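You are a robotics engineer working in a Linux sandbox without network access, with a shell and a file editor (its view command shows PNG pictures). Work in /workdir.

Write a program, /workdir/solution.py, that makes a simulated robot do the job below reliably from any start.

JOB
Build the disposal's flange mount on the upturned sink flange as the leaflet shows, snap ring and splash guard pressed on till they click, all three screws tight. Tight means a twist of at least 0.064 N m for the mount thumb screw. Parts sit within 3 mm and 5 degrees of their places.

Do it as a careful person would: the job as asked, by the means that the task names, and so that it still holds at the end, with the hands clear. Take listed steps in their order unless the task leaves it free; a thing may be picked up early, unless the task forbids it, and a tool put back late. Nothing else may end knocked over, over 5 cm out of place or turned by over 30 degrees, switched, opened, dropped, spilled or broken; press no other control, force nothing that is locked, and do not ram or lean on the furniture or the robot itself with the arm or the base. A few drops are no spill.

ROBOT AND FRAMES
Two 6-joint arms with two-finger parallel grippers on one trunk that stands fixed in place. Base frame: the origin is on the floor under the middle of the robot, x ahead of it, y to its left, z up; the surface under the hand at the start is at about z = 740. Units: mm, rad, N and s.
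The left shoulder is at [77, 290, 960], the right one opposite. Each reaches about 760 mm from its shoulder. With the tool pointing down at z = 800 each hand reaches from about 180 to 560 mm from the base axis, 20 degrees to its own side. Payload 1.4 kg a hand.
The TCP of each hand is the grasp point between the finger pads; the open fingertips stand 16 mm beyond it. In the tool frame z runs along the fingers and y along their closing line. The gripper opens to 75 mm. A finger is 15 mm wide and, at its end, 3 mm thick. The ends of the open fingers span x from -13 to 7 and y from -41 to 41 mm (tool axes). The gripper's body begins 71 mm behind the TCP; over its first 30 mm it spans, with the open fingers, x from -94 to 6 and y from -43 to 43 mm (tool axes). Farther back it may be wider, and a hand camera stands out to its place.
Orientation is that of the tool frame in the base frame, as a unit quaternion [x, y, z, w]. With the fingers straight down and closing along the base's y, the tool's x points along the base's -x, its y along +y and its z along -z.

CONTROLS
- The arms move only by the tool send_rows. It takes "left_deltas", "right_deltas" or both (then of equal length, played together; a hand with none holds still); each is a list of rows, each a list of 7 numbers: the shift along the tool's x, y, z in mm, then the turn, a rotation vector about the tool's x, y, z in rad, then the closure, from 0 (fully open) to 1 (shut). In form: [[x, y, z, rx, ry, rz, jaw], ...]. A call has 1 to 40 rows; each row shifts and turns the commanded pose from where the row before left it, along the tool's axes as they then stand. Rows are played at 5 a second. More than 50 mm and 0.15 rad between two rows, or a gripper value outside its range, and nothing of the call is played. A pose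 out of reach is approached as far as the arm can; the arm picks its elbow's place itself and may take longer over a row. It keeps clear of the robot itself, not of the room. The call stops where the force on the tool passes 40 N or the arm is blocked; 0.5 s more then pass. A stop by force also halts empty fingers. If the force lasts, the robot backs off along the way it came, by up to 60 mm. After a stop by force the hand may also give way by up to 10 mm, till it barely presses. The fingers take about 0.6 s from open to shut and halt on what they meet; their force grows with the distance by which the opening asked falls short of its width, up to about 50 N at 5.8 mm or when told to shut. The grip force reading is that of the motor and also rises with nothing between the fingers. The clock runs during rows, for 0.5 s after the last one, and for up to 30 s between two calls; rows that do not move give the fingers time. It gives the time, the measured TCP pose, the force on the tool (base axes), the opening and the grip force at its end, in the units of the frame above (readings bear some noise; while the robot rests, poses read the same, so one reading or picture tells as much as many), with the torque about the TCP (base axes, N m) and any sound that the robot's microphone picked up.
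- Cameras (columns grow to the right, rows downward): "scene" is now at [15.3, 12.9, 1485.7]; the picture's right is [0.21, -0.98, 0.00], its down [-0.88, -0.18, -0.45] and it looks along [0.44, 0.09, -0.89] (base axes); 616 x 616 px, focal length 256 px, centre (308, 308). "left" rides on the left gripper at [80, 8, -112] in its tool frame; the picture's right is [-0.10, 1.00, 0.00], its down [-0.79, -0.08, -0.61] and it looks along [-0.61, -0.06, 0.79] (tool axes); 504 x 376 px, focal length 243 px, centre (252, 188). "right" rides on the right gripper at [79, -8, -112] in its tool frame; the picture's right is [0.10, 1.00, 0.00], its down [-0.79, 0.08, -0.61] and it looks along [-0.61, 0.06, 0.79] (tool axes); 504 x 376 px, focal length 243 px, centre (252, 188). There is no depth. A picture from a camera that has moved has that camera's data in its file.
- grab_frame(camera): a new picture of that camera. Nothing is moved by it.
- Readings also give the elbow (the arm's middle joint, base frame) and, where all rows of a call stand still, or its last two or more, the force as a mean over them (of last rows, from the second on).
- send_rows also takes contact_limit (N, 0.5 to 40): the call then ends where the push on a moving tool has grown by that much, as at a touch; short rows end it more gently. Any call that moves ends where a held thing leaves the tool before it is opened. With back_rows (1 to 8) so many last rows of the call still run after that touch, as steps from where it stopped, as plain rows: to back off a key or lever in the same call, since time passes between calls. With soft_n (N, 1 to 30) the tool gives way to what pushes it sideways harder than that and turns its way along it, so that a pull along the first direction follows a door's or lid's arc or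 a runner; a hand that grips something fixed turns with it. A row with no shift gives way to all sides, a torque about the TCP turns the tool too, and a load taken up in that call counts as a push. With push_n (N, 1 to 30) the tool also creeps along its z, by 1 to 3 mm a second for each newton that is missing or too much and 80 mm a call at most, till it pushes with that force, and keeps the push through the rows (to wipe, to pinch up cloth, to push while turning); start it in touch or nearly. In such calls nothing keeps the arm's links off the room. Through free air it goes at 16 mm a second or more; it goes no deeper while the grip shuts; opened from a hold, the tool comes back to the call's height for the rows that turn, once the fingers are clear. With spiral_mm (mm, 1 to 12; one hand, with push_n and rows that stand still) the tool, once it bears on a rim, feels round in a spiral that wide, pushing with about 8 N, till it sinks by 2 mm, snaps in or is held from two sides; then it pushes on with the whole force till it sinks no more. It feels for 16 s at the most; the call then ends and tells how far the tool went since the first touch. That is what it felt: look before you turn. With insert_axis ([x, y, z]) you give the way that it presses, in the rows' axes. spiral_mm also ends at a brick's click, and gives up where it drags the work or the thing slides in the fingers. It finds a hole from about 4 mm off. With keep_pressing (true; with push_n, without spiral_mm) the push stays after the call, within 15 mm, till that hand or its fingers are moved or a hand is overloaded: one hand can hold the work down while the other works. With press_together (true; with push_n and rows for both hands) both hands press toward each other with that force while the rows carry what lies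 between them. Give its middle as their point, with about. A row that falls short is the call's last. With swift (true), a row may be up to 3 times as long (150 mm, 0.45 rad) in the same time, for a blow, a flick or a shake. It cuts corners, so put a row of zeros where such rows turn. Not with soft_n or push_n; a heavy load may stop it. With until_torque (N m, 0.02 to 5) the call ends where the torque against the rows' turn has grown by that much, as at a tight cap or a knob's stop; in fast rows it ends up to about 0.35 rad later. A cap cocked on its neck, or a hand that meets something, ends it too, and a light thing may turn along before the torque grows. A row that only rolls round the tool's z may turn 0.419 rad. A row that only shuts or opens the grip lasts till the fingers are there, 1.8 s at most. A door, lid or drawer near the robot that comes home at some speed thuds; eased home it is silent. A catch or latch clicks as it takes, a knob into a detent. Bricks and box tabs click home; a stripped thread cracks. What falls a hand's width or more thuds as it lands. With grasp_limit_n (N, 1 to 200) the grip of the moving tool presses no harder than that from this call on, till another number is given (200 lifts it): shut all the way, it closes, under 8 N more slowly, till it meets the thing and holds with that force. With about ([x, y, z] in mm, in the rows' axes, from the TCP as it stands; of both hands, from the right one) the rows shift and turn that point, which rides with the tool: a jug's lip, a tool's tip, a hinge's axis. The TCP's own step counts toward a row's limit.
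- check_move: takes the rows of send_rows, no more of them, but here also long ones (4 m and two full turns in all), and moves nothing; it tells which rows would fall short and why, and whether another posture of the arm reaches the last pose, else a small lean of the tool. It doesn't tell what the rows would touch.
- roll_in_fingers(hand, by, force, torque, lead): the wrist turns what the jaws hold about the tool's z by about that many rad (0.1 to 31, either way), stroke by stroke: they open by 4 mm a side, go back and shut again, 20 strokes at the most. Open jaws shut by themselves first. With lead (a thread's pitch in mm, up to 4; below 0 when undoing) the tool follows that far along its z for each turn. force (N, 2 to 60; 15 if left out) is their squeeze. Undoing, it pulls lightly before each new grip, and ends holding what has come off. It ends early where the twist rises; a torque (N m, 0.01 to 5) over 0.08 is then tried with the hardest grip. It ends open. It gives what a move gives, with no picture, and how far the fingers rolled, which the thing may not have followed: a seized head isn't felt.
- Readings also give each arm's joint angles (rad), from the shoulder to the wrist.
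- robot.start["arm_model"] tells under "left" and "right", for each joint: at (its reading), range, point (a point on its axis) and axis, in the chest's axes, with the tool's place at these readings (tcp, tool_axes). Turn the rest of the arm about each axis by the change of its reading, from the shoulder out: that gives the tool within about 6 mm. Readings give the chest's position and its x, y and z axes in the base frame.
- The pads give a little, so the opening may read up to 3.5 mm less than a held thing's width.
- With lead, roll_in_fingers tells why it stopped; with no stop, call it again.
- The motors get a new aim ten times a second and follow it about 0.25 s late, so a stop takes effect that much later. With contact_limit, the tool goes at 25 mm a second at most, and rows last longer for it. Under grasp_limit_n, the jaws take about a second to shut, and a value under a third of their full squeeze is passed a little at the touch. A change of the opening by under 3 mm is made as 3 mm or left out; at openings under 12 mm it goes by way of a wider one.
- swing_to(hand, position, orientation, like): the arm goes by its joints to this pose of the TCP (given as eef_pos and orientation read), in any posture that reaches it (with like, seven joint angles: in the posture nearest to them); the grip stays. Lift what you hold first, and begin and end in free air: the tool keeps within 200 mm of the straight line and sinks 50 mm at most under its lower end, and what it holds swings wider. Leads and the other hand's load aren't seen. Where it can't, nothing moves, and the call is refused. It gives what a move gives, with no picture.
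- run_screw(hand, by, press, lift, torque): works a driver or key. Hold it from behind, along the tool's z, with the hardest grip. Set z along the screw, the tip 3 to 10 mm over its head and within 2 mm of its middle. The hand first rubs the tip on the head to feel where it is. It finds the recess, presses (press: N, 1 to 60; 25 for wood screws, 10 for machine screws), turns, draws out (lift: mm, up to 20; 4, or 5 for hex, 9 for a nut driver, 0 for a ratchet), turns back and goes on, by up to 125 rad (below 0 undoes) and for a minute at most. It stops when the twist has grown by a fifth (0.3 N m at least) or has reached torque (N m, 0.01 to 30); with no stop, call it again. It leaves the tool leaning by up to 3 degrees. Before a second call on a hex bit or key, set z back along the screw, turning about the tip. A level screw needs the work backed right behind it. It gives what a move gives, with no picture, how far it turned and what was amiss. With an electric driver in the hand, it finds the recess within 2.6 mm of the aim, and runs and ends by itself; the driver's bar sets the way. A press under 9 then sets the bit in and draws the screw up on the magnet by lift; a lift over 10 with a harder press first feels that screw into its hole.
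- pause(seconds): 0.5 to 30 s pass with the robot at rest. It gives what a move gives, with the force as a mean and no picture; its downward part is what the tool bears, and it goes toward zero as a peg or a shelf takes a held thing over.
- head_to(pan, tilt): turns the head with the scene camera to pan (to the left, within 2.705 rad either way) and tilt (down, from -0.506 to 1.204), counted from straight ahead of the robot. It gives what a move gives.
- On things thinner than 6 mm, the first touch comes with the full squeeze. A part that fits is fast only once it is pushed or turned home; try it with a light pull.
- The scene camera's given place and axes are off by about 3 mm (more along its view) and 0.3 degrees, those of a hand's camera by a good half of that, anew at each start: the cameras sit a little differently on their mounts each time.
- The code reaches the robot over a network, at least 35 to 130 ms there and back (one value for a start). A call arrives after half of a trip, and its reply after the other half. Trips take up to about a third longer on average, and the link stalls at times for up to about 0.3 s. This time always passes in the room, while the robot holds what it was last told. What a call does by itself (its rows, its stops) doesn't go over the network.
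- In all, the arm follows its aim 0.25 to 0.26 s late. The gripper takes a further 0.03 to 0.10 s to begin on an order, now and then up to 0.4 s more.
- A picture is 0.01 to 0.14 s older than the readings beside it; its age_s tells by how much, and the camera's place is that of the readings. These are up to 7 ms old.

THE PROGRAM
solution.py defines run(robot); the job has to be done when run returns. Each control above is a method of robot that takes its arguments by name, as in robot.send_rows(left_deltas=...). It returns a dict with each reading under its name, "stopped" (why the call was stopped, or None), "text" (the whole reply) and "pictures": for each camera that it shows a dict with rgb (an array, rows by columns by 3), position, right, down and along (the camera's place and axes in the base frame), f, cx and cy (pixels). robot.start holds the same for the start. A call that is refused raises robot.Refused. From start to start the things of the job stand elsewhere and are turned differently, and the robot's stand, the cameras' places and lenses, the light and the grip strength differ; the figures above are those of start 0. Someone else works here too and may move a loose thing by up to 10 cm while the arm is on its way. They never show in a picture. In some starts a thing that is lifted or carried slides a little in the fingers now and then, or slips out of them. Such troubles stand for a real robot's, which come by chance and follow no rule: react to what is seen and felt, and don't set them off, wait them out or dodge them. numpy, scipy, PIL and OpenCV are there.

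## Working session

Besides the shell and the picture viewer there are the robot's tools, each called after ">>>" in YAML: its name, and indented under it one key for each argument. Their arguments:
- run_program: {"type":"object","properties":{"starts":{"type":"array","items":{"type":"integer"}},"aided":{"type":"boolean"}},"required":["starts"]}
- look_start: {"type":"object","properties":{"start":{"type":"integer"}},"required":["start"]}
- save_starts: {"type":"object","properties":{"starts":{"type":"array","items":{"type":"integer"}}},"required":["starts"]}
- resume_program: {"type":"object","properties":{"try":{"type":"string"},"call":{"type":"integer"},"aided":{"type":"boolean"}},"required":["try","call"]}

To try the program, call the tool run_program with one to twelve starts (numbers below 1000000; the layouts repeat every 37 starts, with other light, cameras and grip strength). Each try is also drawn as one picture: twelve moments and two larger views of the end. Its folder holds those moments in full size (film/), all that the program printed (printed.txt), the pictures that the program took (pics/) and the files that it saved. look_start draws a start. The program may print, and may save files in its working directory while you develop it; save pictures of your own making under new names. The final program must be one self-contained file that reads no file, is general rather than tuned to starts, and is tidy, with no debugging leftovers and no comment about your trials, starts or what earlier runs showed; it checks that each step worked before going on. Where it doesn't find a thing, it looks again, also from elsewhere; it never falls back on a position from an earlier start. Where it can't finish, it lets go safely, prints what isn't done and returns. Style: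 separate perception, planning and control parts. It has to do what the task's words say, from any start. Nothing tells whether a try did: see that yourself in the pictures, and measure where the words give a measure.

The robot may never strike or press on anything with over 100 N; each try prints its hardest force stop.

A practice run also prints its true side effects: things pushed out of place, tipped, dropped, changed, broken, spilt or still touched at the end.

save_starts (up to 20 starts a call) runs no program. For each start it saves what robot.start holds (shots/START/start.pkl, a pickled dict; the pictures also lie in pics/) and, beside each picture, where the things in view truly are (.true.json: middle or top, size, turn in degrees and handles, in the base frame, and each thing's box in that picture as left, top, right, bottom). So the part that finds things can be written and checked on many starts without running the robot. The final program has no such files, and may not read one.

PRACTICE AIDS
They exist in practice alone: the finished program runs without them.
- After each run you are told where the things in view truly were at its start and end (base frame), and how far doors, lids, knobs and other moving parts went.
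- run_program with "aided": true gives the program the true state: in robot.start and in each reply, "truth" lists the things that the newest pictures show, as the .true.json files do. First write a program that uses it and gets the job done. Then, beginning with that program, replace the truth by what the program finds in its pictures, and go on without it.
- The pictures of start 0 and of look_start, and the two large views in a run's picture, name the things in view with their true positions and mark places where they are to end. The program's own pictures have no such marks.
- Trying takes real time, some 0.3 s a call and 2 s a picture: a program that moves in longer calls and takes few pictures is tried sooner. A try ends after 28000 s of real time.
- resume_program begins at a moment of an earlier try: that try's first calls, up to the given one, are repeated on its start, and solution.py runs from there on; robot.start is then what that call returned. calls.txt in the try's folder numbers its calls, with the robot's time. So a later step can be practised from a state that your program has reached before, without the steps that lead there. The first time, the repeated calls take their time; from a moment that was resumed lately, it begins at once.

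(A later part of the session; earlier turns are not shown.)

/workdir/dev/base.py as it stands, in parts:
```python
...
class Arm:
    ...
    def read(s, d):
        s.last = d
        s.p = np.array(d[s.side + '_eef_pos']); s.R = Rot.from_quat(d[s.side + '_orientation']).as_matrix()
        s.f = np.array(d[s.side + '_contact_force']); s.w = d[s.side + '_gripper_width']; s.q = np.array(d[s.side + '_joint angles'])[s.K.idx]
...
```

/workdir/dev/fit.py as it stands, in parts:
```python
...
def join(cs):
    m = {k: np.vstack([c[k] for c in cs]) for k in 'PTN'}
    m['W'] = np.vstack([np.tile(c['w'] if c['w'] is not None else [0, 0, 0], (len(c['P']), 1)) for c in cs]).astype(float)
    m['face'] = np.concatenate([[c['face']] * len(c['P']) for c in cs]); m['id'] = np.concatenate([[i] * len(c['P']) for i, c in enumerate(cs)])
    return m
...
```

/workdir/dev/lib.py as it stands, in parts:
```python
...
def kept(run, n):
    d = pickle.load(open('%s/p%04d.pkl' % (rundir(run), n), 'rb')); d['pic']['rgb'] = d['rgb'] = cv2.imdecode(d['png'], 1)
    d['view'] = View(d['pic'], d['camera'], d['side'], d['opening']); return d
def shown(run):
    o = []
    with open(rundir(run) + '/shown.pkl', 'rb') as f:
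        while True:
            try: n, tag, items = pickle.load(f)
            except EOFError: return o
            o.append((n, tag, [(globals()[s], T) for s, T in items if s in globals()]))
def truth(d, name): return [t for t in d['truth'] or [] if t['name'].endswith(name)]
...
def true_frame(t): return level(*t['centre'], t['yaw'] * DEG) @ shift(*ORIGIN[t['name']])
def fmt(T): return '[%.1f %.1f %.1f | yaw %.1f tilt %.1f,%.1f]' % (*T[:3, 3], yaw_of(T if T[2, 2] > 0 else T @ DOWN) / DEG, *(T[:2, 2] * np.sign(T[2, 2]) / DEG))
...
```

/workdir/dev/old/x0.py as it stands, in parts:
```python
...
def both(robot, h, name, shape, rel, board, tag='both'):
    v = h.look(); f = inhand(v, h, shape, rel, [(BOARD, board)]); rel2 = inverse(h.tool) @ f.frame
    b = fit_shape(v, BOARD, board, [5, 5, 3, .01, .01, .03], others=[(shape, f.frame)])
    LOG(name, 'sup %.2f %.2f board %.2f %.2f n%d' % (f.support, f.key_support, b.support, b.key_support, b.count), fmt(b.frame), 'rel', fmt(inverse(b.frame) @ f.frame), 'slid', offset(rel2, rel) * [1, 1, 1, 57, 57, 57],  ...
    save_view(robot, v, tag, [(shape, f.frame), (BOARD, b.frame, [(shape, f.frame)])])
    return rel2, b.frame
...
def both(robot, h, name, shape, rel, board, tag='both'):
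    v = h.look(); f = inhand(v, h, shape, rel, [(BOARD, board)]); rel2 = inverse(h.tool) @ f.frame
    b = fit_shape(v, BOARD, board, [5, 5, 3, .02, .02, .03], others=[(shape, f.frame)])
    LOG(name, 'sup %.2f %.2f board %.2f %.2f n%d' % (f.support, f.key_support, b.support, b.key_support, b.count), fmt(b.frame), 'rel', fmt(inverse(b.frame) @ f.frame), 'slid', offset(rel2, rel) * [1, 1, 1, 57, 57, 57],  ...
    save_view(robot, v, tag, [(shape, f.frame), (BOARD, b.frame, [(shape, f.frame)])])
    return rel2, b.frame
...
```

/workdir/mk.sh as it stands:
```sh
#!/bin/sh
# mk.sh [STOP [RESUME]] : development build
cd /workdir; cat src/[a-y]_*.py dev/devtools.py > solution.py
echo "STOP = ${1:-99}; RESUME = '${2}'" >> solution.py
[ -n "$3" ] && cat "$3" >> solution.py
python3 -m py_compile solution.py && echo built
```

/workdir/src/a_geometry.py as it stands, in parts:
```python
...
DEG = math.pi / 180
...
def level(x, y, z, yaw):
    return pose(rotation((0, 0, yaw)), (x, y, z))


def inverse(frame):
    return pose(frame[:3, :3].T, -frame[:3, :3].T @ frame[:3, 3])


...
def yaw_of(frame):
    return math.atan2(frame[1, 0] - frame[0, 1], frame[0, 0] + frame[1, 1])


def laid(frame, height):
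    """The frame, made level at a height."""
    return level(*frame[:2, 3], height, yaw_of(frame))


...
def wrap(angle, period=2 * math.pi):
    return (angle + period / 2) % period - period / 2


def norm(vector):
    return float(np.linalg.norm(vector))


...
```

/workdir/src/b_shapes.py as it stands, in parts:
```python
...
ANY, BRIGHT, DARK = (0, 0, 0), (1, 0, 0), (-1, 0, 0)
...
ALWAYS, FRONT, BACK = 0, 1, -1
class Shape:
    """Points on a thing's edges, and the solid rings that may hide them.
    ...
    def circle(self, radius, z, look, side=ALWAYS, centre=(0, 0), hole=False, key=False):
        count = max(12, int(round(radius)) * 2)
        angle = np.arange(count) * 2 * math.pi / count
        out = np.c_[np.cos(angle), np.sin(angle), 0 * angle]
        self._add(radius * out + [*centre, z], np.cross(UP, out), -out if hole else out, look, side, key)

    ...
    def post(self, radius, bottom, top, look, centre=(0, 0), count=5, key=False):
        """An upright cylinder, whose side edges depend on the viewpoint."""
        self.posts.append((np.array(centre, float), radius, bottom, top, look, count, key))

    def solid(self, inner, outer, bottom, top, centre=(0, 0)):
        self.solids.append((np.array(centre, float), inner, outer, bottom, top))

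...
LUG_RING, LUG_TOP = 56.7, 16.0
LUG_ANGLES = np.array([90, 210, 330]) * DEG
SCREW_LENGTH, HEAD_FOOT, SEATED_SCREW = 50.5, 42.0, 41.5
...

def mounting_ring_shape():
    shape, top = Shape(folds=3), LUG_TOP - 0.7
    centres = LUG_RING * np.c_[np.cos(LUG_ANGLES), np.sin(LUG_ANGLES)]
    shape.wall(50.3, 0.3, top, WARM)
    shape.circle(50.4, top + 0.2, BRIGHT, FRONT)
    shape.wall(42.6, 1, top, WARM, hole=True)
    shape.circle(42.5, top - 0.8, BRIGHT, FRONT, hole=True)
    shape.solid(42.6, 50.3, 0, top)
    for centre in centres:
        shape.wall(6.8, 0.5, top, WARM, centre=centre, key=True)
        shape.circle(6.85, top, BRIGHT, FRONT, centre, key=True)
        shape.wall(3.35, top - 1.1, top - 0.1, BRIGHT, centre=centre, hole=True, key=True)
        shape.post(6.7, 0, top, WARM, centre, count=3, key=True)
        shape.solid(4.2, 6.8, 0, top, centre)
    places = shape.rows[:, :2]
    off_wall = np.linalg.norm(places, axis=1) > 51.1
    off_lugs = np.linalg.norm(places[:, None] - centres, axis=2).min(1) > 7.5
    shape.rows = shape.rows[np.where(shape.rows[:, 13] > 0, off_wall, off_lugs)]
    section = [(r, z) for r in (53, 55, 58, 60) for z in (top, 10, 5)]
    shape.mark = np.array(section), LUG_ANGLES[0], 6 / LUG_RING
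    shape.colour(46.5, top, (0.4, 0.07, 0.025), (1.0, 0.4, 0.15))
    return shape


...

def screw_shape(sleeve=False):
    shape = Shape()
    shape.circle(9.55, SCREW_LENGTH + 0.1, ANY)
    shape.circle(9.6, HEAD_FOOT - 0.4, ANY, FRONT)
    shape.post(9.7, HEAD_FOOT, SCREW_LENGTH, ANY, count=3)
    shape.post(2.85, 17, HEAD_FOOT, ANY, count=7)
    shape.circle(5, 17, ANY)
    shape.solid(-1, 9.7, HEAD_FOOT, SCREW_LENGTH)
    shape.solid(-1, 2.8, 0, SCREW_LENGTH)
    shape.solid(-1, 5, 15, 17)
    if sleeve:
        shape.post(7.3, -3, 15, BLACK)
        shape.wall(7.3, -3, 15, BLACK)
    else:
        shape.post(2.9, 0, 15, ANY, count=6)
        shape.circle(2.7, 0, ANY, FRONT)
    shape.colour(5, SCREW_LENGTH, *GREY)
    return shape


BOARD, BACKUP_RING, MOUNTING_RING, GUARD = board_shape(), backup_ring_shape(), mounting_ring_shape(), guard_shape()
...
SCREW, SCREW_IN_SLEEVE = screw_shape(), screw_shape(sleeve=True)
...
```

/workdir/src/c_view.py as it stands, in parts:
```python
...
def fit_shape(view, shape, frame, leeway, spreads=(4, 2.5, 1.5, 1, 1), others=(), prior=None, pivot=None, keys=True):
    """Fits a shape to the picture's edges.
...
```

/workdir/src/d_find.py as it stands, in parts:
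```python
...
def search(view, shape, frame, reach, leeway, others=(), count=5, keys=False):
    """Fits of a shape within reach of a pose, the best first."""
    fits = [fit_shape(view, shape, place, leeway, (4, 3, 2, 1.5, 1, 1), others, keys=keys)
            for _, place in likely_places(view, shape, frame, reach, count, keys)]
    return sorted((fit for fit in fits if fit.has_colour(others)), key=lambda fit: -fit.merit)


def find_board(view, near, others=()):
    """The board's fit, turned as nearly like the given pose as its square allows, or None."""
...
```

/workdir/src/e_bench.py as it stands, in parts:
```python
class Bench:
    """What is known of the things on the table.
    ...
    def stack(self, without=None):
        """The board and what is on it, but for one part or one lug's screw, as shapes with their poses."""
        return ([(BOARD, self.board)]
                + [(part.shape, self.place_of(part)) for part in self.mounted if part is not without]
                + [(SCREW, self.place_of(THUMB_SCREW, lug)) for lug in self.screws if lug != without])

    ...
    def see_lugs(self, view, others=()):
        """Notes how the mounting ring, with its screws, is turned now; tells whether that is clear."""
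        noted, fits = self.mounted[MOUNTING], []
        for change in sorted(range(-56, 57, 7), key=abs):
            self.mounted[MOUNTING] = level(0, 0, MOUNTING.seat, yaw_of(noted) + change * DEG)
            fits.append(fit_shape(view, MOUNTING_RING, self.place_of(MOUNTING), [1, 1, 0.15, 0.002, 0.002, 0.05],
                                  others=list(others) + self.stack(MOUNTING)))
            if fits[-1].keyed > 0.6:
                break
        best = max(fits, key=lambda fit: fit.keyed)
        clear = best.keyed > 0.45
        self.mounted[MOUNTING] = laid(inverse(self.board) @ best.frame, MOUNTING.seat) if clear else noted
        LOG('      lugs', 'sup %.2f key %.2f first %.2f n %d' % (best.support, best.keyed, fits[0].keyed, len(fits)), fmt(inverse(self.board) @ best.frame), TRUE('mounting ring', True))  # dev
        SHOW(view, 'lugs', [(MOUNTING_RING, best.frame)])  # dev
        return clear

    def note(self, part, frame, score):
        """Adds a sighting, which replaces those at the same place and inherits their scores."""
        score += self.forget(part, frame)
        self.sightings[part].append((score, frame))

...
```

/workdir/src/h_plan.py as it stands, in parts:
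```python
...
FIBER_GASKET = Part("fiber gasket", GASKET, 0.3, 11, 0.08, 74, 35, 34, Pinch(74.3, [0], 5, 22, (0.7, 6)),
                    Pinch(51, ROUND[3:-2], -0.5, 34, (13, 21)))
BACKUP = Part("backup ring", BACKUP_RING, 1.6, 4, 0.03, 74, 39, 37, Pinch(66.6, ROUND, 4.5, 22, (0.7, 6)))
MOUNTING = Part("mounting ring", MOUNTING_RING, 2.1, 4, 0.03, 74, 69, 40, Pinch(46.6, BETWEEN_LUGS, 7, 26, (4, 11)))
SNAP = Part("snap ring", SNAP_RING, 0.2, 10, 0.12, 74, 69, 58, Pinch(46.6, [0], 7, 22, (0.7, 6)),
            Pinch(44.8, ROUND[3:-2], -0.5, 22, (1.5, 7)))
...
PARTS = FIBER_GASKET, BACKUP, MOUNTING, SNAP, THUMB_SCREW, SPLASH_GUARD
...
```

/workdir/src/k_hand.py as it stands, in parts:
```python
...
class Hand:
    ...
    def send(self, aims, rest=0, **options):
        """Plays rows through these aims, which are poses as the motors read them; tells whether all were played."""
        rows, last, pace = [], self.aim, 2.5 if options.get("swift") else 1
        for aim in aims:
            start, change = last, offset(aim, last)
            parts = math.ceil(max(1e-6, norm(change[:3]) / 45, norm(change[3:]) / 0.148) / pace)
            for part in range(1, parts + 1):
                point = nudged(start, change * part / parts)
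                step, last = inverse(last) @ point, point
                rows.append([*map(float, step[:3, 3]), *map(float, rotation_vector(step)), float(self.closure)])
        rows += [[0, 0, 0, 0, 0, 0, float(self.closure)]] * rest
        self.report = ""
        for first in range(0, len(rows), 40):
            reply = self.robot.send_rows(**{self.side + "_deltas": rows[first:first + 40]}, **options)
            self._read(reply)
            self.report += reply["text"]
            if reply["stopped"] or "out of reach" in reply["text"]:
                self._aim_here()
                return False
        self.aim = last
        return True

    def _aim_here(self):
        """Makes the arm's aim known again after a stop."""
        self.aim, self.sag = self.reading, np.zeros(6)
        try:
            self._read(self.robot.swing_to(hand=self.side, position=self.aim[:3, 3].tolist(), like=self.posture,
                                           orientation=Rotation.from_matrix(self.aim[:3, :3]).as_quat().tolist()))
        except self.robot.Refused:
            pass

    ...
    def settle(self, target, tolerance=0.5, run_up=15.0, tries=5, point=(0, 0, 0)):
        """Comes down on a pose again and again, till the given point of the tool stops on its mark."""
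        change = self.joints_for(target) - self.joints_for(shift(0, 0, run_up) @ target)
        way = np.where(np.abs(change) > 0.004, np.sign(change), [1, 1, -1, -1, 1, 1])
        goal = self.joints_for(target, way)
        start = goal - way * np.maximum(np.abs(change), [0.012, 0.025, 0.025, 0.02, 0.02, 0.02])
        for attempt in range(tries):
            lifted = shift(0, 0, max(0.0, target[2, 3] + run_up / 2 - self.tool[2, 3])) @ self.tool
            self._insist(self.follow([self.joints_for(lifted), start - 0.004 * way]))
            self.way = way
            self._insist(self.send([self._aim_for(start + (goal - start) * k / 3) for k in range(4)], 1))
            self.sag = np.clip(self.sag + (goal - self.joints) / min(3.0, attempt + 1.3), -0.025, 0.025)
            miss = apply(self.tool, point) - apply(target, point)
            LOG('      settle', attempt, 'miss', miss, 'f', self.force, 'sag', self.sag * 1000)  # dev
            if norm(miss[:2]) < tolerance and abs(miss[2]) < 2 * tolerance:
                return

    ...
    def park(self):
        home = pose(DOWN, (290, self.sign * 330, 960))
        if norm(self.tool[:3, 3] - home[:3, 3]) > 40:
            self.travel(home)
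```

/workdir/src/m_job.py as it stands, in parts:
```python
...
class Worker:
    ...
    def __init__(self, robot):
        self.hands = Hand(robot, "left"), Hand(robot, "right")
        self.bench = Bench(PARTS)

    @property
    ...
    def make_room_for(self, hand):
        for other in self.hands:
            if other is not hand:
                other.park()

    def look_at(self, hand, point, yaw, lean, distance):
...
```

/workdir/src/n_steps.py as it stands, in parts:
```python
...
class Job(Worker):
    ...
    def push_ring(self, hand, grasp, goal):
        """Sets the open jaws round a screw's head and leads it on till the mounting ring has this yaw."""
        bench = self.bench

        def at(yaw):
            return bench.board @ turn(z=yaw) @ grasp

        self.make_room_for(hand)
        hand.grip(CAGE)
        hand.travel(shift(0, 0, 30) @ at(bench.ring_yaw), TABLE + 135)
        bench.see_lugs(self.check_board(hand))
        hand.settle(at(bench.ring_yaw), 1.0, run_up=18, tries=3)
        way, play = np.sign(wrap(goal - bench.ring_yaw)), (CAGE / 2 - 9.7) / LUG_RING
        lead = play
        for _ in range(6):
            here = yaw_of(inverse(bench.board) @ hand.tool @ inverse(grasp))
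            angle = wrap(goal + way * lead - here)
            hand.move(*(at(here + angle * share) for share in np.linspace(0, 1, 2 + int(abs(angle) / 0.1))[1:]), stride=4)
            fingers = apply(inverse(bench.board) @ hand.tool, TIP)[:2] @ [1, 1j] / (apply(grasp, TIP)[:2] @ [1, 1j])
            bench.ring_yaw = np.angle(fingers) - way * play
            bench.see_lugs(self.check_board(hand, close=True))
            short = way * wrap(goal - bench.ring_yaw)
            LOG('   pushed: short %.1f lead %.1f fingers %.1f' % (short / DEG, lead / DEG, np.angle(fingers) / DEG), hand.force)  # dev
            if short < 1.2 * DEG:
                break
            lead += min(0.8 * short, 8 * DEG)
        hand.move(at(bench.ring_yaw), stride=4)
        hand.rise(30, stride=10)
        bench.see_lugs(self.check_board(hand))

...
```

```bash
cd /workdir; python3 - <<'EOF'
def sub(f, a, b, n=1):
    s = open(f).read(); assert s.count(a) >= 1, (f, a); open(f, 'w').write(s.replace(a, b, n))
sub('src/k_hand.py', '''                self._aim_here()
                return False''', '''                self.aim, self.sag = self.reading, np.zeros(6)
                self.renew_aim()
                return False''')
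sub('src/k_hand.py', '''    def _aim_here(self):
        """Makes the arm's aim known again after a stop."""
        self.aim, self.sag = self.reading, np.zeros(6)
''', '''    def renew_aim(self):
        """Gives the arm its aim anew, as a stop of either hand resets the aims of both."""
''')
sub('src/k_hand.py', '''            self.sag = np.clip(self.sag + (goal - self.joints) / min(3.0, attempt + 1.3), -0.025, 0.025)
''', '''            self.sag = self.sag + (goal - self.joints) / min(3.0, attempt + 1.3)
            self.sag /= max(1.0, np.abs(self.sag).max() / 0.025)
''')
sub('src/m_job.py', '''        for other in self.hands:
            if other is not hand:
                other.park()
''', '''        if hand is not self.working:
            self.working.park()
            self.working = hand
            hand.renew_aim()
''')
sub('src/m_job.py', '''        self.bench = Bench(PARTS)
''', '''        self.bench, self.working = Bench(PARTS), self.hands[1]
''')
sub('src/b_shapes.py', '''def mounting_ring_shape():
''', '''def mounting_ring_shape(screws=()):
    """The ring with any screws in it, each given by its lug's angle and the height of its tip over the ring's underside."""
''')
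sub('src/b_shapes.py', '''    section = [(r, z) for r in (53, 55, 58, 60) for z in (top, 10, 5)]
''', '''    for lug, tip in screws:
        add_screw(shape, LUG_RING * np.array([math.cos(lug), math.sin(lug)]), tip, key=True)
    section = [(r, z) for r in (53, 55, 58, 60) for z in (top, 10, 5)]
''')
s = open('src/b_shapes.py').read()
i, j = s.index('def screw_shape'), s.index('    if sleeve:')
s = s[:i] + '''def screw_shape(sleeve=False):
    shape = Shape()
    add_screw(shape, (0, 0), 0)
''' + s[j:]
s = s.replace('def mounting_ring_shape(', '''def add_screw(shape, centre, tip, key=False):
    """Adds a screw's head, shank and collar to a shape."""
    collar, foot, top = tip + 17, tip + HEAD_FOOT, tip + SCREW_LENGTH
    shape.circle(9.55, top + 0.1, ANY, centre=centre, key=key)
    shape.circle(9.6, foot - 0.4, ANY, FRONT, centre, key=key)
    shape.post(9.7, foot, top, ANY, centre, 3, key)
    shape.post(2.85, collar, foot, ANY, centre, 7, key)
    shape.circle(5, collar, ANY, centre=centre, key=key)
    shape.solid(-1, 9.7, foot, top, centre)
    shape.solid(-1, 2.8, tip, top, centre)
    shape.solid(-1, 5, collar - 2, collar, centre)


def mounting_ring_shape(''')
open('src/b_shapes.py', 'w').write(s)
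s = open('src/e_bench.py').read()
i, j = s.index('        noted, fits = self.mounted[MOUNTING], []'), s.index('    def note(self')
s = s[:i] + '''        shape = mounting_ring_shape([(lug, height - MOUNTING.seat) for lug, height in self.screws.items()])
        others = list(others) + [thing for thing in self.stack(MOUNTING) if thing[0] is not SCREW]
        fits = []
        for change in sorted(range(-56, 57, 7), key=abs):
            frame = self.board @ level(0, 0, MOUNTING.seat, self.ring_yaw + change * DEG)
            fits.append(fit_shape(view, shape, frame, [1, 1, 0.15, 0.002, 0.002, 0.05], others=others))
            if fits[-1].keyed > 0.6:
                break
        best = max(fits, key=lambda fit: fit.keyed)
        clear = best.keyed > 0.45
        if clear:
            self.mounted[MOUNTING] = laid(inverse(self.board) @ best.frame, MOUNTING.seat)
        LOG('      lugs', 'sup %.2f key %.2f first %.2f n %d' % (best.support, best.keyed, fits[0].keyed, len(fits)), fmt(inverse(self.board) @ best.frame), TRUE('mounting ring', True))  # dev
        SHOW(view, 'lugs', [(MOUNTING_RING, best.frame)])  # dev
        return clear

''' + s[j:]
open('src/e_bench.py', 'w').write(s)
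EOF
cat > dev/t12.py <<'EOF'
"""see_lugs against the truth"""
exec(open('/workdir/dev/lib.py').read())
rng=np.random.default_rng(0); R=[]
def SHOW(*a): pass
def TRUE(*a): return ''
last=[None]
def LOG(*a):
    if 'lugs' in a[0]: last[0]=a[1]
for run in sys.argv[1:]:
    S=shown(run); ns=sorted({n for n,t,_ in S if t=='lugs'})
    for n in ns[::2] if len(ns)>70 else ns:
        d=kept(run,n); b=truth(d,'flange'); m=truth(d,'mounting ring')
        if not b or not m: continue
        B=true_frame(b[0]); M=inverse(B)@true_frame(m[0]); bench=Bench(PARTS)
        bench.board=[i[0][1] for k,t,i in S if k==n and t in('board','track')][-1]
        if abs(wrap(yaw_of(bench.board)-yaw_of(B)))>.2: continue
        bench.mounted={p:level(0,0,z,0) for p,z in((FIBER_GASKET,34),(BACKUP,37),(MOUNTING,40),(SNAP,56))}
        others=[i[0] for k,t,i in S if k==n and t=='held']
        for t in truth(d,'thumb screw'):
            T=inverse(B)@true_frame(t)
            if norm(T[:2,3])<70 and T[2,3]<49.5 and not (others and T[2,3]>45):
                a=math.atan2(T[1,3],T[0,3])-yaw_of(M); bench.screws[min(LUG_ANGLES,key=lambda l:abs(wrap(l-a)))]=max(41.5,T[2,3])
        bench.ring_yaw=yaw_of(M)+rng.choice([0,3,-3,10,-10,20])*DEG
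        if last[0] is None or True:
            f=find_board(d['view'],bench.board,others+bench.stack()[1:]); bench.board=f.frame if f else bench.board
        ok=bench.see_lugs(d['view'],others); e=wrap(bench.ring_yaw-yaw_of(M))/DEG; k=float(last[0].split()[3]); R.append((ok,e,k))
        if not ok or abs(e)>2.2: print(run,n,len(bench.screws),'held' if others else '',ok,'err %.1f'%e,last[0],flush=True)
R=np.array(R); print(len(R),'clear',R[:,0].mean(),'rms',R[R[:,0]>0,1].std(),'key pct',np.percentile(R[:,2],[2,10,50]))
EOF
(python3 dev/t12.py 043_start1 040_start13 040_start0 040_start31 > /tmp/a.txt &  python3 dev/t12.py 040_start5 040_start18 040_start24 040_start7 > /tmp/b.txt; wait); cat /tmp/a.txt /tmp/b.txt
```

```text
043_start1 715 2  False err 10.0 sup 0.42 key 0.40 first 0.22 n 17
043_start1 1054 3  True err -3.0 sup 0.51 key 0.50 first 0.42 n 17
040_start0 564 2 held False err -3.0 sup 0.48 key 0.40 first 0.29 n 17
040_start31 700 2 held False err -10.0 sup 0.47 key 0.39 first 0.19 n 17
040_start31 778 2 held False err 20.0 sup 0.47 key 0.40 first 0.24 n 17
040_start31 808 2 held False err 20.0 sup 0.59 key 0.44 first 0.44 n 17
040_start31 826 2 held False err -10.0 sup 0.59 key 0.45 first 0.26 n 17
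196 clear 0.9693877551020408 rms 0.6792295547756071 key pct [0.44 0.55 0.61]
040_start18 646 1 held False err 0.0 sup 0.43 key 0.35 first 0.35 n 17
040_start18 940 3  False err 3.0 sup 0.41 key 0.43 first 0.43 n 17
040_start24 367 1  False err 10.0 sup 0.47 key 0.43 first 0.39 n 17
040_start24 638 2 held False err -3.0 sup 0.44 key 0.41 first 0.41 n 17
040_start7 367 0 held False err 3.0 sup 0.63 key 0.43 first 0.42 n 17
181 clear 0.9723756906077348 rms 0.5805665774470965 key pct [0.43 0.54 0.62]
```

```bash
cd /workdir; python3 - <<'EOF'
def sub(f, a, b, n=1):
    s = open(f).read(); assert s.count(a) >= 1, (f, a); open(f, 'w').write(s.replace(a, b, n))
sub('src/e_bench.py', '''        clear = best.keyed > 0.45
''', '''        rival = max([fit.keyed for fit in fits if abs(yaw_of(inverse(best.frame) @ fit.frame)) > 8 * DEG] + [0.23])
        clear = best.keyed > min(0.5, 1.3 * rival)
''')
sub('src/e_bench.py', "'sup %.2f key %.2f first %.2f n %d' % (best.support, best.keyed, fits[0].keyed, len(fits))", "'sup %.2f key %.2f rival %.2f n %d' % (best.support, best.keyed, rival, len(fits))")
sub('src/n_steps.py', "        lead = play\n", "        lead = play + 3 * DEG\n")
EOF
(python3 dev/t12.py 043_start1 040_start13 040_start0 040_start31 > /tmp/a.txt &  python3 dev/t12.py 040_start5 040_start18 040_start24 040_start7 > /tmp/b.txt; wait); cat /tmp/a.txt /tmp/b.txt; ./mk.sh
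```

```text
043_start1 1054 3  True err -3.0 sup 0.51 key 0.50 rival 0.30 n 17
040_start0 564 2 held False err -3.0 sup 0.48 key 0.40 rival 0.31 n 17
040_start31 700 2 held True err 3.6 sup 0.47 key 0.39 rival 0.29 n 17
040_start31 808 2 held False err 20.0 sup 0.59 key 0.44 rival 0.40 n 17
040_start31 826 2 held False err -10.0 sup 0.59 key 0.45 rival 0.38 n 17
040_start31 856 2 held False err -3.0 sup 0.54 key 0.49 rival 0.38 n 17
196 clear 0.9795918367346939 rms 0.7085184370709016 key pct [0.44 0.55 0.61]
040_start18 646 1 held False err 0.0 sup 0.43 key 0.35 rival 0.30 n 17
040_start24 357 1  False err 10.0 sup 0.52 key 0.45 rival 0.41 n 17
040_start24 367 1  False err 10.0 sup 0.47 key 0.43 rival 0.39 n 17
040_start24 620 2 held False err -3.0 sup 0.48 key 0.46 rival 0.37 n 17
040_start24 638 2 held False err -3.0 sup 0.44 key 0.41 rival 0.33 n 17
181 clear 0.9723756906077348 rms 0.5959612242936606 key pct [0.43 0.54 0.62]
built
```

```bash
cd /workdir; sed -i 's/min(0.5, 1.3 \* rival)/min(0.45, 1.3 * rival)/' src/e_bench.py; ./mk.sh; rm -rf dev/old/src_044; cp -r src dev/old/src_044; df -h /workdir | tail -1; du -sh runs
```

```text
built
/dev/vda        252G  3.8G   78G   5% /
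2.1G	runs
```

>>> run_program:
  starts: [1,7,13,31,2,3,4,6,8,9]
  aided: true

```text
start 1: the program ran to its end; ended at 1468 s after 900 calls; force stops 0; side effects: none; picture: runs/044_start1/film.png
truly, at the start (base frame, mm): upturned sink flange middle [487.0, 87.0, 777.0], turned -18.0 degrees; fiber gasket middle [428.0, 448.0, 760.0], turned 65.0 degrees; backup ring middle [593.0, 361.0, 750.0], turned -93.0 degrees; mounting ring middle [619.0, -180.0, 752.0], turned -85.0 degrees; snap ring middle [381.0, -192.0, 759.0], turned 139.0 degrees; mount thumb screw middle [415.0, -312.0, 773.0], turned -85.0 degrees; mount thumb screw middle [465.0, -308.0, 773.0], turned -85.0 degrees; mount thumb screw middle [515.0, -304.0, 773.0], turned -85.0 degrees; splash guard middle [579.0, -297.0, 754.0], turned -85.0 degrees; mounting ring tray middle [534.0, -227.0, 751.0], turned -85.0 degrees; backup ring tray middle [518.0, 365.0, 746.0], turned -93.0 degrees
truly, at the end (base frame, mm): upturned sink flange middle [461.0, 98.0, 777.0], turned -18.0 degrees; backup ring middle [462.0, 98.0, 783.0], turned 157.0 degrees; mounting ring middle [455.0, 96.0, 788.0], turned 101.0 degrees; snap ring middle [462.0, 97.0, 804.0], turned -19.0 degrees; mount thumb screw middle [499.0, 54.0, 807.0], turned 136.0 degrees; mount thumb screw middle [480.0, 151.0, 807.0], turned -163.0 degrees; mount thumb screw middle [406.0, 86.0, 807.0], turned -20.0 degrees; splash guard middle [461.0, 98.0, 817.0], turned 34.0 degrees; backup ring tray middle [518.0, 365.0, 746.0], turned -93.0 degrees; mounting ring tray middle [534.0, -227.0, 751.0], turned -85.0 degrees

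start 7: the program ran to its end; ended at 1501 s after 888 calls; force stops 0; side effects: none; picture: runs/044_start7/film.png
truly, at the start (base frame, mm): upturned sink flange middle [368.0, 29.0, 777.0], turned -78.0 degrees; fiber gasket middle [227.0, 335.0, 760.0], turned 81.0 degrees; backup ring middle [439.0, 296.0, 750.0], turned -92.0 degrees; mounting ring middle [462.0, -207.0, 752.0], turned -89.0 degrees; snap ring middle [329.0, -178.0, 756.0], turned 177.0 degrees; mount thumb screw middle [252.0, -327.0, 773.0], turned -89.0 degrees; mount thumb screw middle [302.0, -326.0, 773.0], turned -89.0 degrees; mount thumb screw middle [352.0, -324.0, 773.0], turned -89.0 degrees; splash guard middle [416.0, -321.0, 754.0], turned -89.0 degrees; backup ring tray middle [364.0, 298.0, 746.0], turned -92.0 degrees; mounting ring tray middle [375.0, -249.0, 751.0], turned -89.0 degrees
truly, at the end (base frame, mm): upturned sink flange middle [368.0, 29.0, 777.0], turned -78.0 degrees; fiber gasket middle [369.0, 21.0, 782.0], turned -78.0 degrees; backup ring middle [368.0, 29.0, 783.0], turned 27.0 degrees; mounting ring middle [374.0, 30.0, 788.0], turned -78.0 degrees; snap ring middle [368.0, 28.0, 804.0], turned -78.0 degrees; mount thumb screw middle [329.0, 71.0, 807.0], turned -167.0 degrees; mount thumb screw middle [423.0, 40.0, 807.0], turned -2.0 degrees; mount thumb screw middle [349.0, -26.0, 807.0], turned -85.0 degrees; splash guard middle [368.0, 29.0, 817.0], turned 102.0 degrees; backup ring tray middle [364.0, 298.0, 746.0], turned -92.0 degrees; mounting ring tray middle [375.0, -249.0, 751.0], turned -89.0 degrees

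start 13: the program ran to its end; ended at 246 s after 154 calls; force stops 0; side effects: none; picture: runs/044_start13/film.png
truly, at the start (base frame, mm): upturned sink flange middle [526.0, 33.0, 777.0], turned -86.0 degrees; fiber gasket middle [413.0, 302.0, 760.0], turned -79.0 degrees; backup ring middle [613.0, 328.0, 750.0], turned -134.0 degrees; mounting ring middle [629.0, -228.0, 752.0], turned -93.0 degrees; snap ring middle [497.0, -171.0, 759.0], turned 153.0 degrees; mount thumb screw middle [411.0, -333.0, 773.0], turned -93.0 degrees; mount thumb screw middle [461.0, -336.0, 773.0], turned -93.0 degrees; mount thumb screw middle [511.0, -338.0, 773.0], turned -93.0 degrees; splash guard middle [576.0, -339.0, 754.0], turned -93.0 degrees; mounting ring tray middle [539.0, -264.0, 751.0], turned -93.0 degrees
truly, at the end (base frame, mm): upturned sink flange middle [434.0, 54.0, 777.0], turned -84.0 degrees; fiber gasket middle [434.0, 46.0, 782.0], turned -85.0 degrees; backup ring middle [613.0, 328.0, 750.0], turned -134.0 degrees; mounting ring middle [629.0, -228.0, 752.0], turned -93.0 degrees; snap ring middle [497.0, -171.0, 759.0], turned 153.0 degrees; mount thumb screw middle [411.0, -333.0, 773.0], turned -93.0 degrees; backup ring tray middle [530.0, 312.0, 746.0], turned -93.0 degrees; mounting ring tray middle [539.0, -264.0, 751.0], turned -93.0 degrees
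Stopped: the backup ring is no longer where it was. Not done: put on the backup ring; put on the mounting ring; put on the snap ring; press the snap ring home; put in screw 1; tighten screw 1; put in screw 2; tighten screw 2; put in screw 3; tighten screw 3; set the mounting ring straight; put on the splash guard; press the splash guard home

start 31: the program ran to its end; ended at 1648 s after 1008 calls; force stops 0; side effects: none; picture: runs/044_start31/film.png
truly, at the start (base frame, mm): upturned sink flange middle [465.0, 90.0, 777.0], turned 100.0 degrees; fiber gasket middle [329.0, 430.0, 759.0], turned 24.0 degrees; backup ring middle [513.0, 349.0, 750.0], turned -91.0 degrees; mounting ring middle [516.0, -153.0, 752.0], turned -17.0 degrees; snap ring middle [269.0, -140.0, 758.0], turned 171.0 degrees; mount thumb screw middle [303.0, -303.0, 773.0], turned -85.0 degrees; mount thumb screw middle [353.0, -299.0, 773.0], turned -85.0 degrees; mount thumb screw middle [403.0, -294.0, 773.0], turned -85.0 degrees; splash guard middle [467.0, -287.0, 754.0], turned -85.0 degrees; mounting ring tray middle [421.0, -218.0, 751.0], turned -85.0 degrees; backup ring tray middle [438.0, 350.0, 746.0], turned -91.0 degrees; flange mount leaflet middle [765.0, -156.0, 873.0], turned -103.0 degrees
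truly, at the end (base frame, mm): upturned sink flange middle [432.0, 65.0, 777.0], turned 99.0 degrees; fiber gasket middle [432.0, 73.0, 782.0], turned 99.0 degrees; backup ring middle [432.0, 66.0, 783.0], turned -136.0 degrees; mounting ring middle [425.0, 65.0, 788.0], turned 98.0 degrees; snap ring middle [432.0, 65.0, 804.0], turned -128.0 degrees; mount thumb screw middle [467.0, 22.0, 807.0], turned -170.0 degrees; mount thumb screw middle [453.0, 119.0, 807.0], turned -127.0 degrees; mount thumb screw middle [375.0, 58.0, 807.0], turned -23.0 degrees; splash guard middle [432.0, 65.0, 817.0], turned 54.0 degrees; backup ring tray middle [438.0, 350.0, 746.0], turned -91.0 degrees; mounting ring tray middle [421.0, -218.0, 751.0], turned -85.0 degrees

start 2: the program ran to its end; ended at 1568 s after 884 calls; force stops 0; side effects: none; picture: runs/044_start2/film.png
truly, at the start (base frame, mm): upturned sink flange middle [443.0, 87.0, 777.0], turned -94.0 degrees; fiber gasket middle [330.0, 392.0, 759.0], turned -82.0 degrees; backup ring middle [548.0, 295.0, 750.0], turned 178.0 degrees; mounting ring middle [491.0, -196.0, 752.0], turned -159.0 degrees; snap ring middle [282.0, -196.0, 759.0], turned 107.0 degrees; mount thumb screw middle [295.0, -300.0, 773.0], turned -99.0 degrees; mount thumb screw middle [344.0, -308.0, 773.0], turned -99.0 degrees; mount thumb screw middle [394.0, -316.0, 773.0], turned -99.0 degrees; splash guard middle [458.0, -324.0, 754.0], turned -99.0 degrees; mounting ring tray middle [430.0, -246.0, 751.0], turned -99.0 degrees; backup ring tray middle [476.0, 349.0, 746.0], turned -91.0 degrees
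truly, at the end (base frame, mm): upturned sink flange middle [404.0, 61.0, 777.0], turned -93.0 degrees; fiber gasket middle [403.0, 53.0, 782.0], turned -94.0 degrees; backup ring middle [404.0, 61.0, 783.0], turned 151.0 degrees; mounting ring middle [400.0, 66.0, 788.0], turned 28.0 degrees; snap ring middle [404.0, 60.0, 804.0], turned -94.0 degrees; mount thumb screw middle [460.0, 58.0, 807.0], turned -99.0 degrees; mount thumb screw middle [377.0, 111.0, 807.0], turned 22.0 degrees; mount thumb screw middle [373.0, 12.0, 807.0], turned 135.0 degrees; splash guard middle [404.0, 61.0, 817.0], turned 86.0 degrees; mounting ring tray middle [430.0, -246.0, 751.0], turned -99.0 degrees; backup ring tray middle [476.0, 348.0, 746.0], turned -91.0 degrees

start 3: the program ran to its end; ended at 1424 s after 832 calls; force stops 0; side effects: none; picture: runs/044_start3/film.png
truly, at the start (base frame, mm): upturned sink flange middle [359.0, 30.0, 777.0], turned -161.0 degrees; fiber gasket middle [305.0, 402.0, 760.0], turned 63.0 degrees; backup ring middle [491.0, 358.0, 750.0], turned 175.0 degrees; mounting ring middle [459.0, -203.0, 752.0], turned -87.0 degrees; snap ring middle [285.0, -197.0, 759.0], turned -87.0 degrees; mount thumb screw middle [251.0, -328.0, 773.0], turned -87.0 degrees; mount thumb screw middle [301.0, -325.0, 773.0], turned -87.0 degrees; mount thumb screw middle [351.0, -323.0, 773.0], turned -87.0 degrees; splash guard middle [416.0, -318.0, 754.0], turned -87.0 degrees; mounting ring tray middle [373.0, -247.0, 751.0], turned -87.0 degrees; backup ring tray middle [420.0, 316.0, 746.0], turned -96.0 degrees; flange mount leaflet middle [715.0, -199.0, 873.0], turned -92.0 degrees
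truly, at the end (base frame, mm): upturned sink flange middle [359.0, 30.0, 777.0], turned -161.0 degrees; fiber gasket middle [352.0, 28.0, 782.0], turned -161.0 degrees; backup ring middle [359.0, 31.0, 783.0], turned -154.0 degrees; mounting ring middle [352.0, 31.0, 788.0], turned 78.0 degrees; snap ring middle [358.0, 30.0, 804.0], turned -161.0 degrees; mount thumb screw middle [397.0, 72.0, 807.0], turned 41.0 degrees; mount thumb screw middle [303.0, 41.0, 807.0], turned -153.0 degrees; mount thumb screw middle [376.0, -25.0, 807.0], turned 131.0 degrees; splash guard middle [359.0, 30.0, 817.0], turned 109.0 degrees; mounting ring tray middle [373.0, -247.0, 751.0], turned -87.0 degrees; backup ring tray middle [420.0, 316.0, 746.0], turned -96.0 degrees

start 4: the program ran to its end; ended at 1305 s after 778 calls; force stops 0; side effects: none; picture: runs/044_start4/film.png
truly, at the start (base frame, mm): upturned sink flange middle [331.0, 98.0, 777.0], turned 88.0 degrees; fiber gasket middle [276.0, 384.0, 759.0], turned 102.0 degrees; backup ring middle [506.0, 404.0, 750.0], turned -171.0 degrees; mounting ring middle [466.0, -202.0, 752.0], turned -93.0 degrees; snap ring middle [325.0, -150.0, 759.0], turned 74.0 degrees; mount thumb screw middle [297.0, -310.0, 773.0], turned -93.0 degrees; mount thumb screw middle [347.0, -312.0, 773.0], turned -93.0 degrees; splash guard middle [412.0, -313.0, 754.0], turned -93.0 degrees; mounting ring tray middle [375.0, -238.0, 751.0], turned -93.0 degrees; backup ring tray middle [419.0, 370.0, 746.0], turned -86.0 degrees; flange mount leaflet middle [753.0, -149.0, 873.0], turned -93.0 degrees
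truly, at the end (base frame, mm): upturned sink flange middle [331.0, 98.0, 777.0], turned 88.0 degrees; fiber gasket middle [331.0, 106.0, 782.0], turned 88.0 degrees; backup ring middle [331.0, 99.0, 783.0], turned 113.0 degrees; mounting ring middle [334.0, 92.0, 788.0], turned -153.0 degrees; snap ring middle [331.0, 99.0, 804.0], turned 89.0 degrees; mount thumb screw middle [274.0, 100.0, 807.0], turned 115.0 degrees; mount thumb screw middle [362.0, 145.0, 807.0], turned -65.0 degrees; mount thumb screw middle [357.0, 47.0, 807.0], turned 55.0 degrees; splash guard middle [331.0, 98.0, 817.0], turned 171.0 degrees; mounting ring tray middle [375.0, -238.0, 751.0], turned -93.0 degrees; backup ring tray middle [420.0, 370.0, 746.0], turned -86.0 degrees

start 6: the program ran to its end; ended at 1555 s after 873 calls; force stops 0; side effects: none; picture: runs/044_start6/film.png
truly, at the start (base frame, mm): upturned sink flange middle [460.0, 88.0, 777.0], turned -92.0 degrees; fiber gasket middle [373.0, 348.0, 760.0], turned 4.0 degrees; backup ring middle [546.0, 396.0, 750.0], turned -100.0 degrees; mounting ring middle [510.0, -177.0, 752.0], turned -91.0 degrees; snap ring middle [277.0, -112.0, 757.0], turned -77.0 degrees; mount thumb screw middle [294.0, -287.0, 773.0], turned -91.0 degrees; mount thumb screw middle [344.0, -288.0, 773.0], turned -91.0 degrees; mount thumb screw middle [394.0, -289.0, 773.0], turned -91.0 degrees; splash guard middle [459.0, -289.0, 754.0], turned -91.0 degrees; mounting ring tray middle [420.0, -215.0, 751.0], turned -91.0 degrees; backup ring tray middle [459.0, 359.0, 746.0], turned -93.0 degrees
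truly, at the end (base frame, mm): upturned sink flange middle [427.0, 74.0, 777.0], turned -95.0 degrees; fiber gasket middle [427.0, 65.0, 782.0], turned -95.0 degrees; backup ring middle [428.0, 74.0, 783.0], turned -159.0 degrees; mounting ring middle [424.0, 80.0, 788.0], turned 27.0 degrees; snap ring middle [427.0, 73.0, 804.0], turned -95.0 degrees; mount thumb screw middle [484.0, 71.0, 807.0], turned 120.0 degrees; mount thumb screw middle [402.0, 125.0, 807.0], turned -103.0 degrees; mount thumb screw middle [396.0, 26.0, 807.0], turned 26.0 degrees; splash guard middle [427.0, 74.0, 817.0], turned 93.0 degrees; mounting ring tray middle [420.0, -215.0, 751.0], turned -91.0 degrees; backup ring tray middle [459.0, 359.0, 746.0], turned -93.0 degrees

start 8: the program ran to its end; ended at 1549 s after 910 calls; force stops 0; side effects: none; picture: runs/044_start8/film.png
truly, at the start (base frame, mm): upturned sink flange middle [497.0, 111.0, 777.0], turned 0.0 degrees; fiber gasket middle [358.0, 436.0, 759.0], turned 175.0 degrees; backup ring middle [575.0, 332.0, 750.0], turned 78.0 degrees; mounting ring middle [558.0, -139.0, 752.0], turned 5.0 degrees; snap ring middle [335.0, -128.0, 759.0], turned -69.0 degrees; mount thumb screw middle [339.0, -253.0, 773.0], turned -97.0 degrees; mount thumb screw middle [389.0, -260.0, 773.0], turned -97.0 degrees; mount thumb screw middle [439.0, -266.0, 773.0], turned -97.0 degrees; splash guard middle [503.0, -272.0, 754.0], turned -97.0 degrees; mounting ring tray middle [473.0, -194.0, 751.0], turned -97.0 degrees
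truly, at the end (base frame, mm): upturned sink flange middle [427.0, 62.0, 777.0], turned -2.0 degrees; fiber gasket middle [435.0, 62.0, 782.0], turned -3.0 degrees; backup ring middle [428.0, 63.0, 783.0], turned 73.0 degrees; mounting ring middle [422.0, 59.0, 788.0], turned 118.0 degrees; snap ring middle [428.0, 62.0, 804.0], turned -1.0 degrees; mount thumb screw middle [476.0, 32.0, 807.0], turned -20.0 degrees; mount thumb screw middle [430.0, 119.0, 807.0], turned -97.0 degrees; mount thumb screw middle [377.0, 35.0, 807.0], turned 6.0 degrees; splash guard middle [427.0, 62.0, 817.0], turned -2.0 degrees; backup ring tray middle [484.0, 368.0, 746.0], turned -94.0 degrees; mounting ring tray middle [473.0, -194.0, 751.0], turned -97.0 degrees

start 9: the program ran to its end; ended at 1528 s after 827 calls; force stops 0; side effects: none; picture: runs/044_start9/film.png
truly, at the start (base frame, mm): upturned sink flange middle [421.0, 85.0, 777.0], turned -65.0 degrees; fiber gasket middle [375.0, 335.0, 758.0], turned 162.0 degrees; backup ring middle [576.0, 401.0, 750.0], turned -73.0 degrees; mounting ring middle [550.0, -164.0, 752.0], turned -87.0 degrees; snap ring middle [367.0, -138.0, 759.0], turned 86.0 degrees; mount thumb screw middle [344.0, -292.0, 773.0], turned -87.0 degrees; mount thumb screw middle [394.0, -289.0, 773.0], turned -87.0 degrees; mount thumb screw middle [443.0, -286.0, 773.0], turned -87.0 degrees; splash guard middle [508.0, -280.0, 754.0], turned -87.0 degrees; mounting ring tray middle [464.0, -210.0, 751.0], turned -87.0 degrees; backup ring tray middle [495.0, 369.0, 746.0], turned -89.0 degrees
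truly, at the end (base frame, mm): upturned sink flange middle [421.0, 85.0, 777.0], turned -65.0 degrees; fiber gasket middle [425.0, 78.0, 782.0], turned -65.0 degrees; backup ring middle [422.0, 86.0, 783.0], turned -116.0 degrees; mounting ring middle [417.0, 89.0, 788.0], turned 53.0 degrees; snap ring middle [422.0, 84.0, 804.0], turned -65.0 degrees; mount thumb screw middle [474.0, 108.0, 807.0], turned 178.0 degrees; mount thumb screw middle [415.0, 29.0, 807.0], turned 79.0 degrees; mount thumb screw middle [376.0, 120.0, 807.0], turned 4.0 degrees; splash guard middle [421.0, 85.0, 817.0], turned 70.0 degrees; backup ring tray middle [495.0, 369.0, 746.0], turned -89.0 degrees; mounting ring tray middle [464.0, -210.0, 751.0], turned -87.0 degrees
```

```bash
cd /workdir; ls runs/044_start13 | grep -v "^p0" | grep -v ^ck; cat > dev/s7.py <<'EOF'
"""summary of a batch"""
import re,sys,glob
for f in sorted(glob.glob('runs/%s_start*/out.txt'%sys.argv[1])):
    print(f); name=''; att=[]
    for l in open(f):
        if 'CHECKPOINT' in l: name=l.split('CHECKPOINT')[1].split(' t=')[0].strip()
        if 'TROUBLE' in l or 'REFUSED' in l or ('heard' in l and 'snap' not in l) or ('stopped' in l and 'torque grew' not in l) or 'out of reach' in l: print('    ',name,':',l.strip()[:220])
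        m=re.search(r'goal (\S+) (\S+)',l)
        if m and float(m[2])>9: print('    ',name,':',l.strip())
        m=re.search(r'attempts (\d+)',l)
        if m: att.append(m[1])
    print('     attempts',' '.join(att))
EOF
python3 dev/s7.py 044
```

```text
calls.txt
film
film.png
out.txt
pics
printed.txt
shown.pkl
solution.py
runs/044_start1/out.txt
     put on the fiber gasket : 95    goal 59.99999999999999 10.6
     attempts 2 1 2 2 1 1 1 1
runs/044_start13/out.txt
     look round with the left hand : 16 TROUBLE the sink flange did not keep still learn_arm
     put on the backup ring : 115 TROUBLE the backup ring is no longer where it was pick
     put on the backup ring : 127 TROUBLE the backup ring is no longer where it was pick
     put on the backup ring : 138 TROUBLE the backup ring is no longer where it was pick
     put on the backup ring : 150 TROUBLE the backup ring is no longer where it was pick
     attempts 1
runs/044_start2/out.txt
     attempts 1 1 1 1 3 1 1 1
runs/044_start3/out.txt
     put on the backup ring : 133 TROUBLE the backup ring is no longer where it was pick
     attempts 1 1 1 1 1 1 2 1
runs/044_start31/out.txt
     put on the mounting ring : 171    [t=240 send_rows {}] ['stopped in row 6 (right hand): the held thing left the tool; the commanded pose is now the measured one']
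     put on the mounting ring : 172 TROUBLE the right hand was stopped move
     put on the snap ring : 266    [t=362 send_rows {}] ["right hand out of reach, approached as far as the arm can: row 1 (row 1: the arm would meet the robot's body; short by 15.0 mm and 0.017 rad)"]
     put on the snap ring : 267 TROUBLE the right hand fell short move
     put on the snap ring : 294    goal 135.0 11.955285907298943
     attempts 1 1 1 1 1 2 1 2
runs/044_start4/out.txt
     put on the mounting ring : 163 TROUBLE the mounting ring does not sit in its place <lambda>
     attempts 1 1 1 4 1 1 1 1
runs/044_start6/out.txt
     attempts 1 1 1 1 1 1 1 1
runs/044_start7/out.txt
     attempts 1 1 1 1 1 1 1 1
runs/044_start8/out.txt
     attempts 1 1 1 2 1 1 1 1
runs/044_start9/out.txt
     attempts 1 1 1 1 2 1 1 1
```

```bash
cd /workdir; awk '/CHECKPOINT put on the backup/,0' runs/044_start13/out.txt | cut -c1-190 | head -40; python3 dev/vm.py 3 f 044_start13 refit
```

```text
 105 CHECKPOINT put on the backup ring t=172
 105    pull [0. 0. 0.]
 110       found backup ring sup 0.92 merit 0.92 [641.8 312.9 748.4 | yaw -0.0 tilt -0.6,0.0] TRUE (613 328 744 y-134 t0)
 110    plan left 0.5260244765397455 [-35.0 56.7 20.8 | yaw 30.0 tilt -17.0,-9.8] turned False
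 115       refit backup ring sup 0.25 first 0.11 share 0.75 [617.0 305.1 752.2 | yaw 0.0 tilt -0.0,0.2] TRUE (613 328 744 y-134 t0)
 115 TROUBLE the backup ring is no longer where it was pick
 121       board sup 0.88 merit 0.88 [454.3 43.5 740.2 | yaw -85.4 tilt 0.3,0.0] TRUE (434 54 740 y-84 t0)
 121    pull [0. 0. 0.]
 123       found backup ring sup 0.91 merit 0.91 [642.5 313.2 748.5 | yaw -0.0 tilt -0.5,-0.0] TRUE (613 328 744 y-134 t0)
 123    plan left 0.5260266049474094 [-48.4 45.7 20.8 | yaw 45.0 tilt -13.9,-13.9] turned False
 127       refit backup ring sup 0.04 first 0.04 share 0.97 [646.5 314.0 749.4 | yaw 0.0 tilt -0.8,0.1] TRUE (613 328 744 y-134 t0)
 127 TROUBLE the backup ring is no longer where it was pick
 132       board sup 0.86 merit 0.86 [453.7 42.9 739.8 | yaw -85.5 tilt 0.5,-0.0] TRUE (434 54 740 y-84 t0)
 132    pull [0. 0. 0.]
 134       found backup ring sup 0.92 merit 0.92 [642.1 312.8 748.6 | yaw -0.0 tilt -0.5,-0.0] TRUE (613 328 744 y-134 t0)
 134    plan left 0.5260312475994254 [-35.0 56.7 20.8 | yaw 30.0 tilt -17.0,-9.8] turned False
 138       refit backup ring sup 0.17 first 0.09 share 0.92 [629.1 328.3 748.9 | yaw -0.0 tilt 1.0,-0.4] TRUE (613 328 744 y-134 t0)
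 138 TROUBLE the backup ring is no longer where it was pick
 144       board sup 0.86 merit 0.86 [453.8 43.4 739.7 | yaw -85.4 tilt 0.4,0.0] TRUE (434 54 740 y-84 t0)
 144    pull [0. 0. 0.]
 146       found backup ring sup 0.92 merit 0.92 [642.5 313.3 748.6 | yaw -0.0 tilt -0.5,-0.1] TRUE (613 328 744 y-134 t0)
 146    plan left 0.5260276786509027 [-48.4 45.7 20.8 | yaw 45.0 tilt -13.9,-13.9] turned False
 150       refit backup ring sup 0.30 first 0.17 share 0.98 [661.6 317.8 752.3 | yaw 0.0 tilt -3.1,0.6] TRUE (613 328 744 y-134 t0)
 150 TROUBLE the backup ring is no longer where it was pick
 154 END t=246
```

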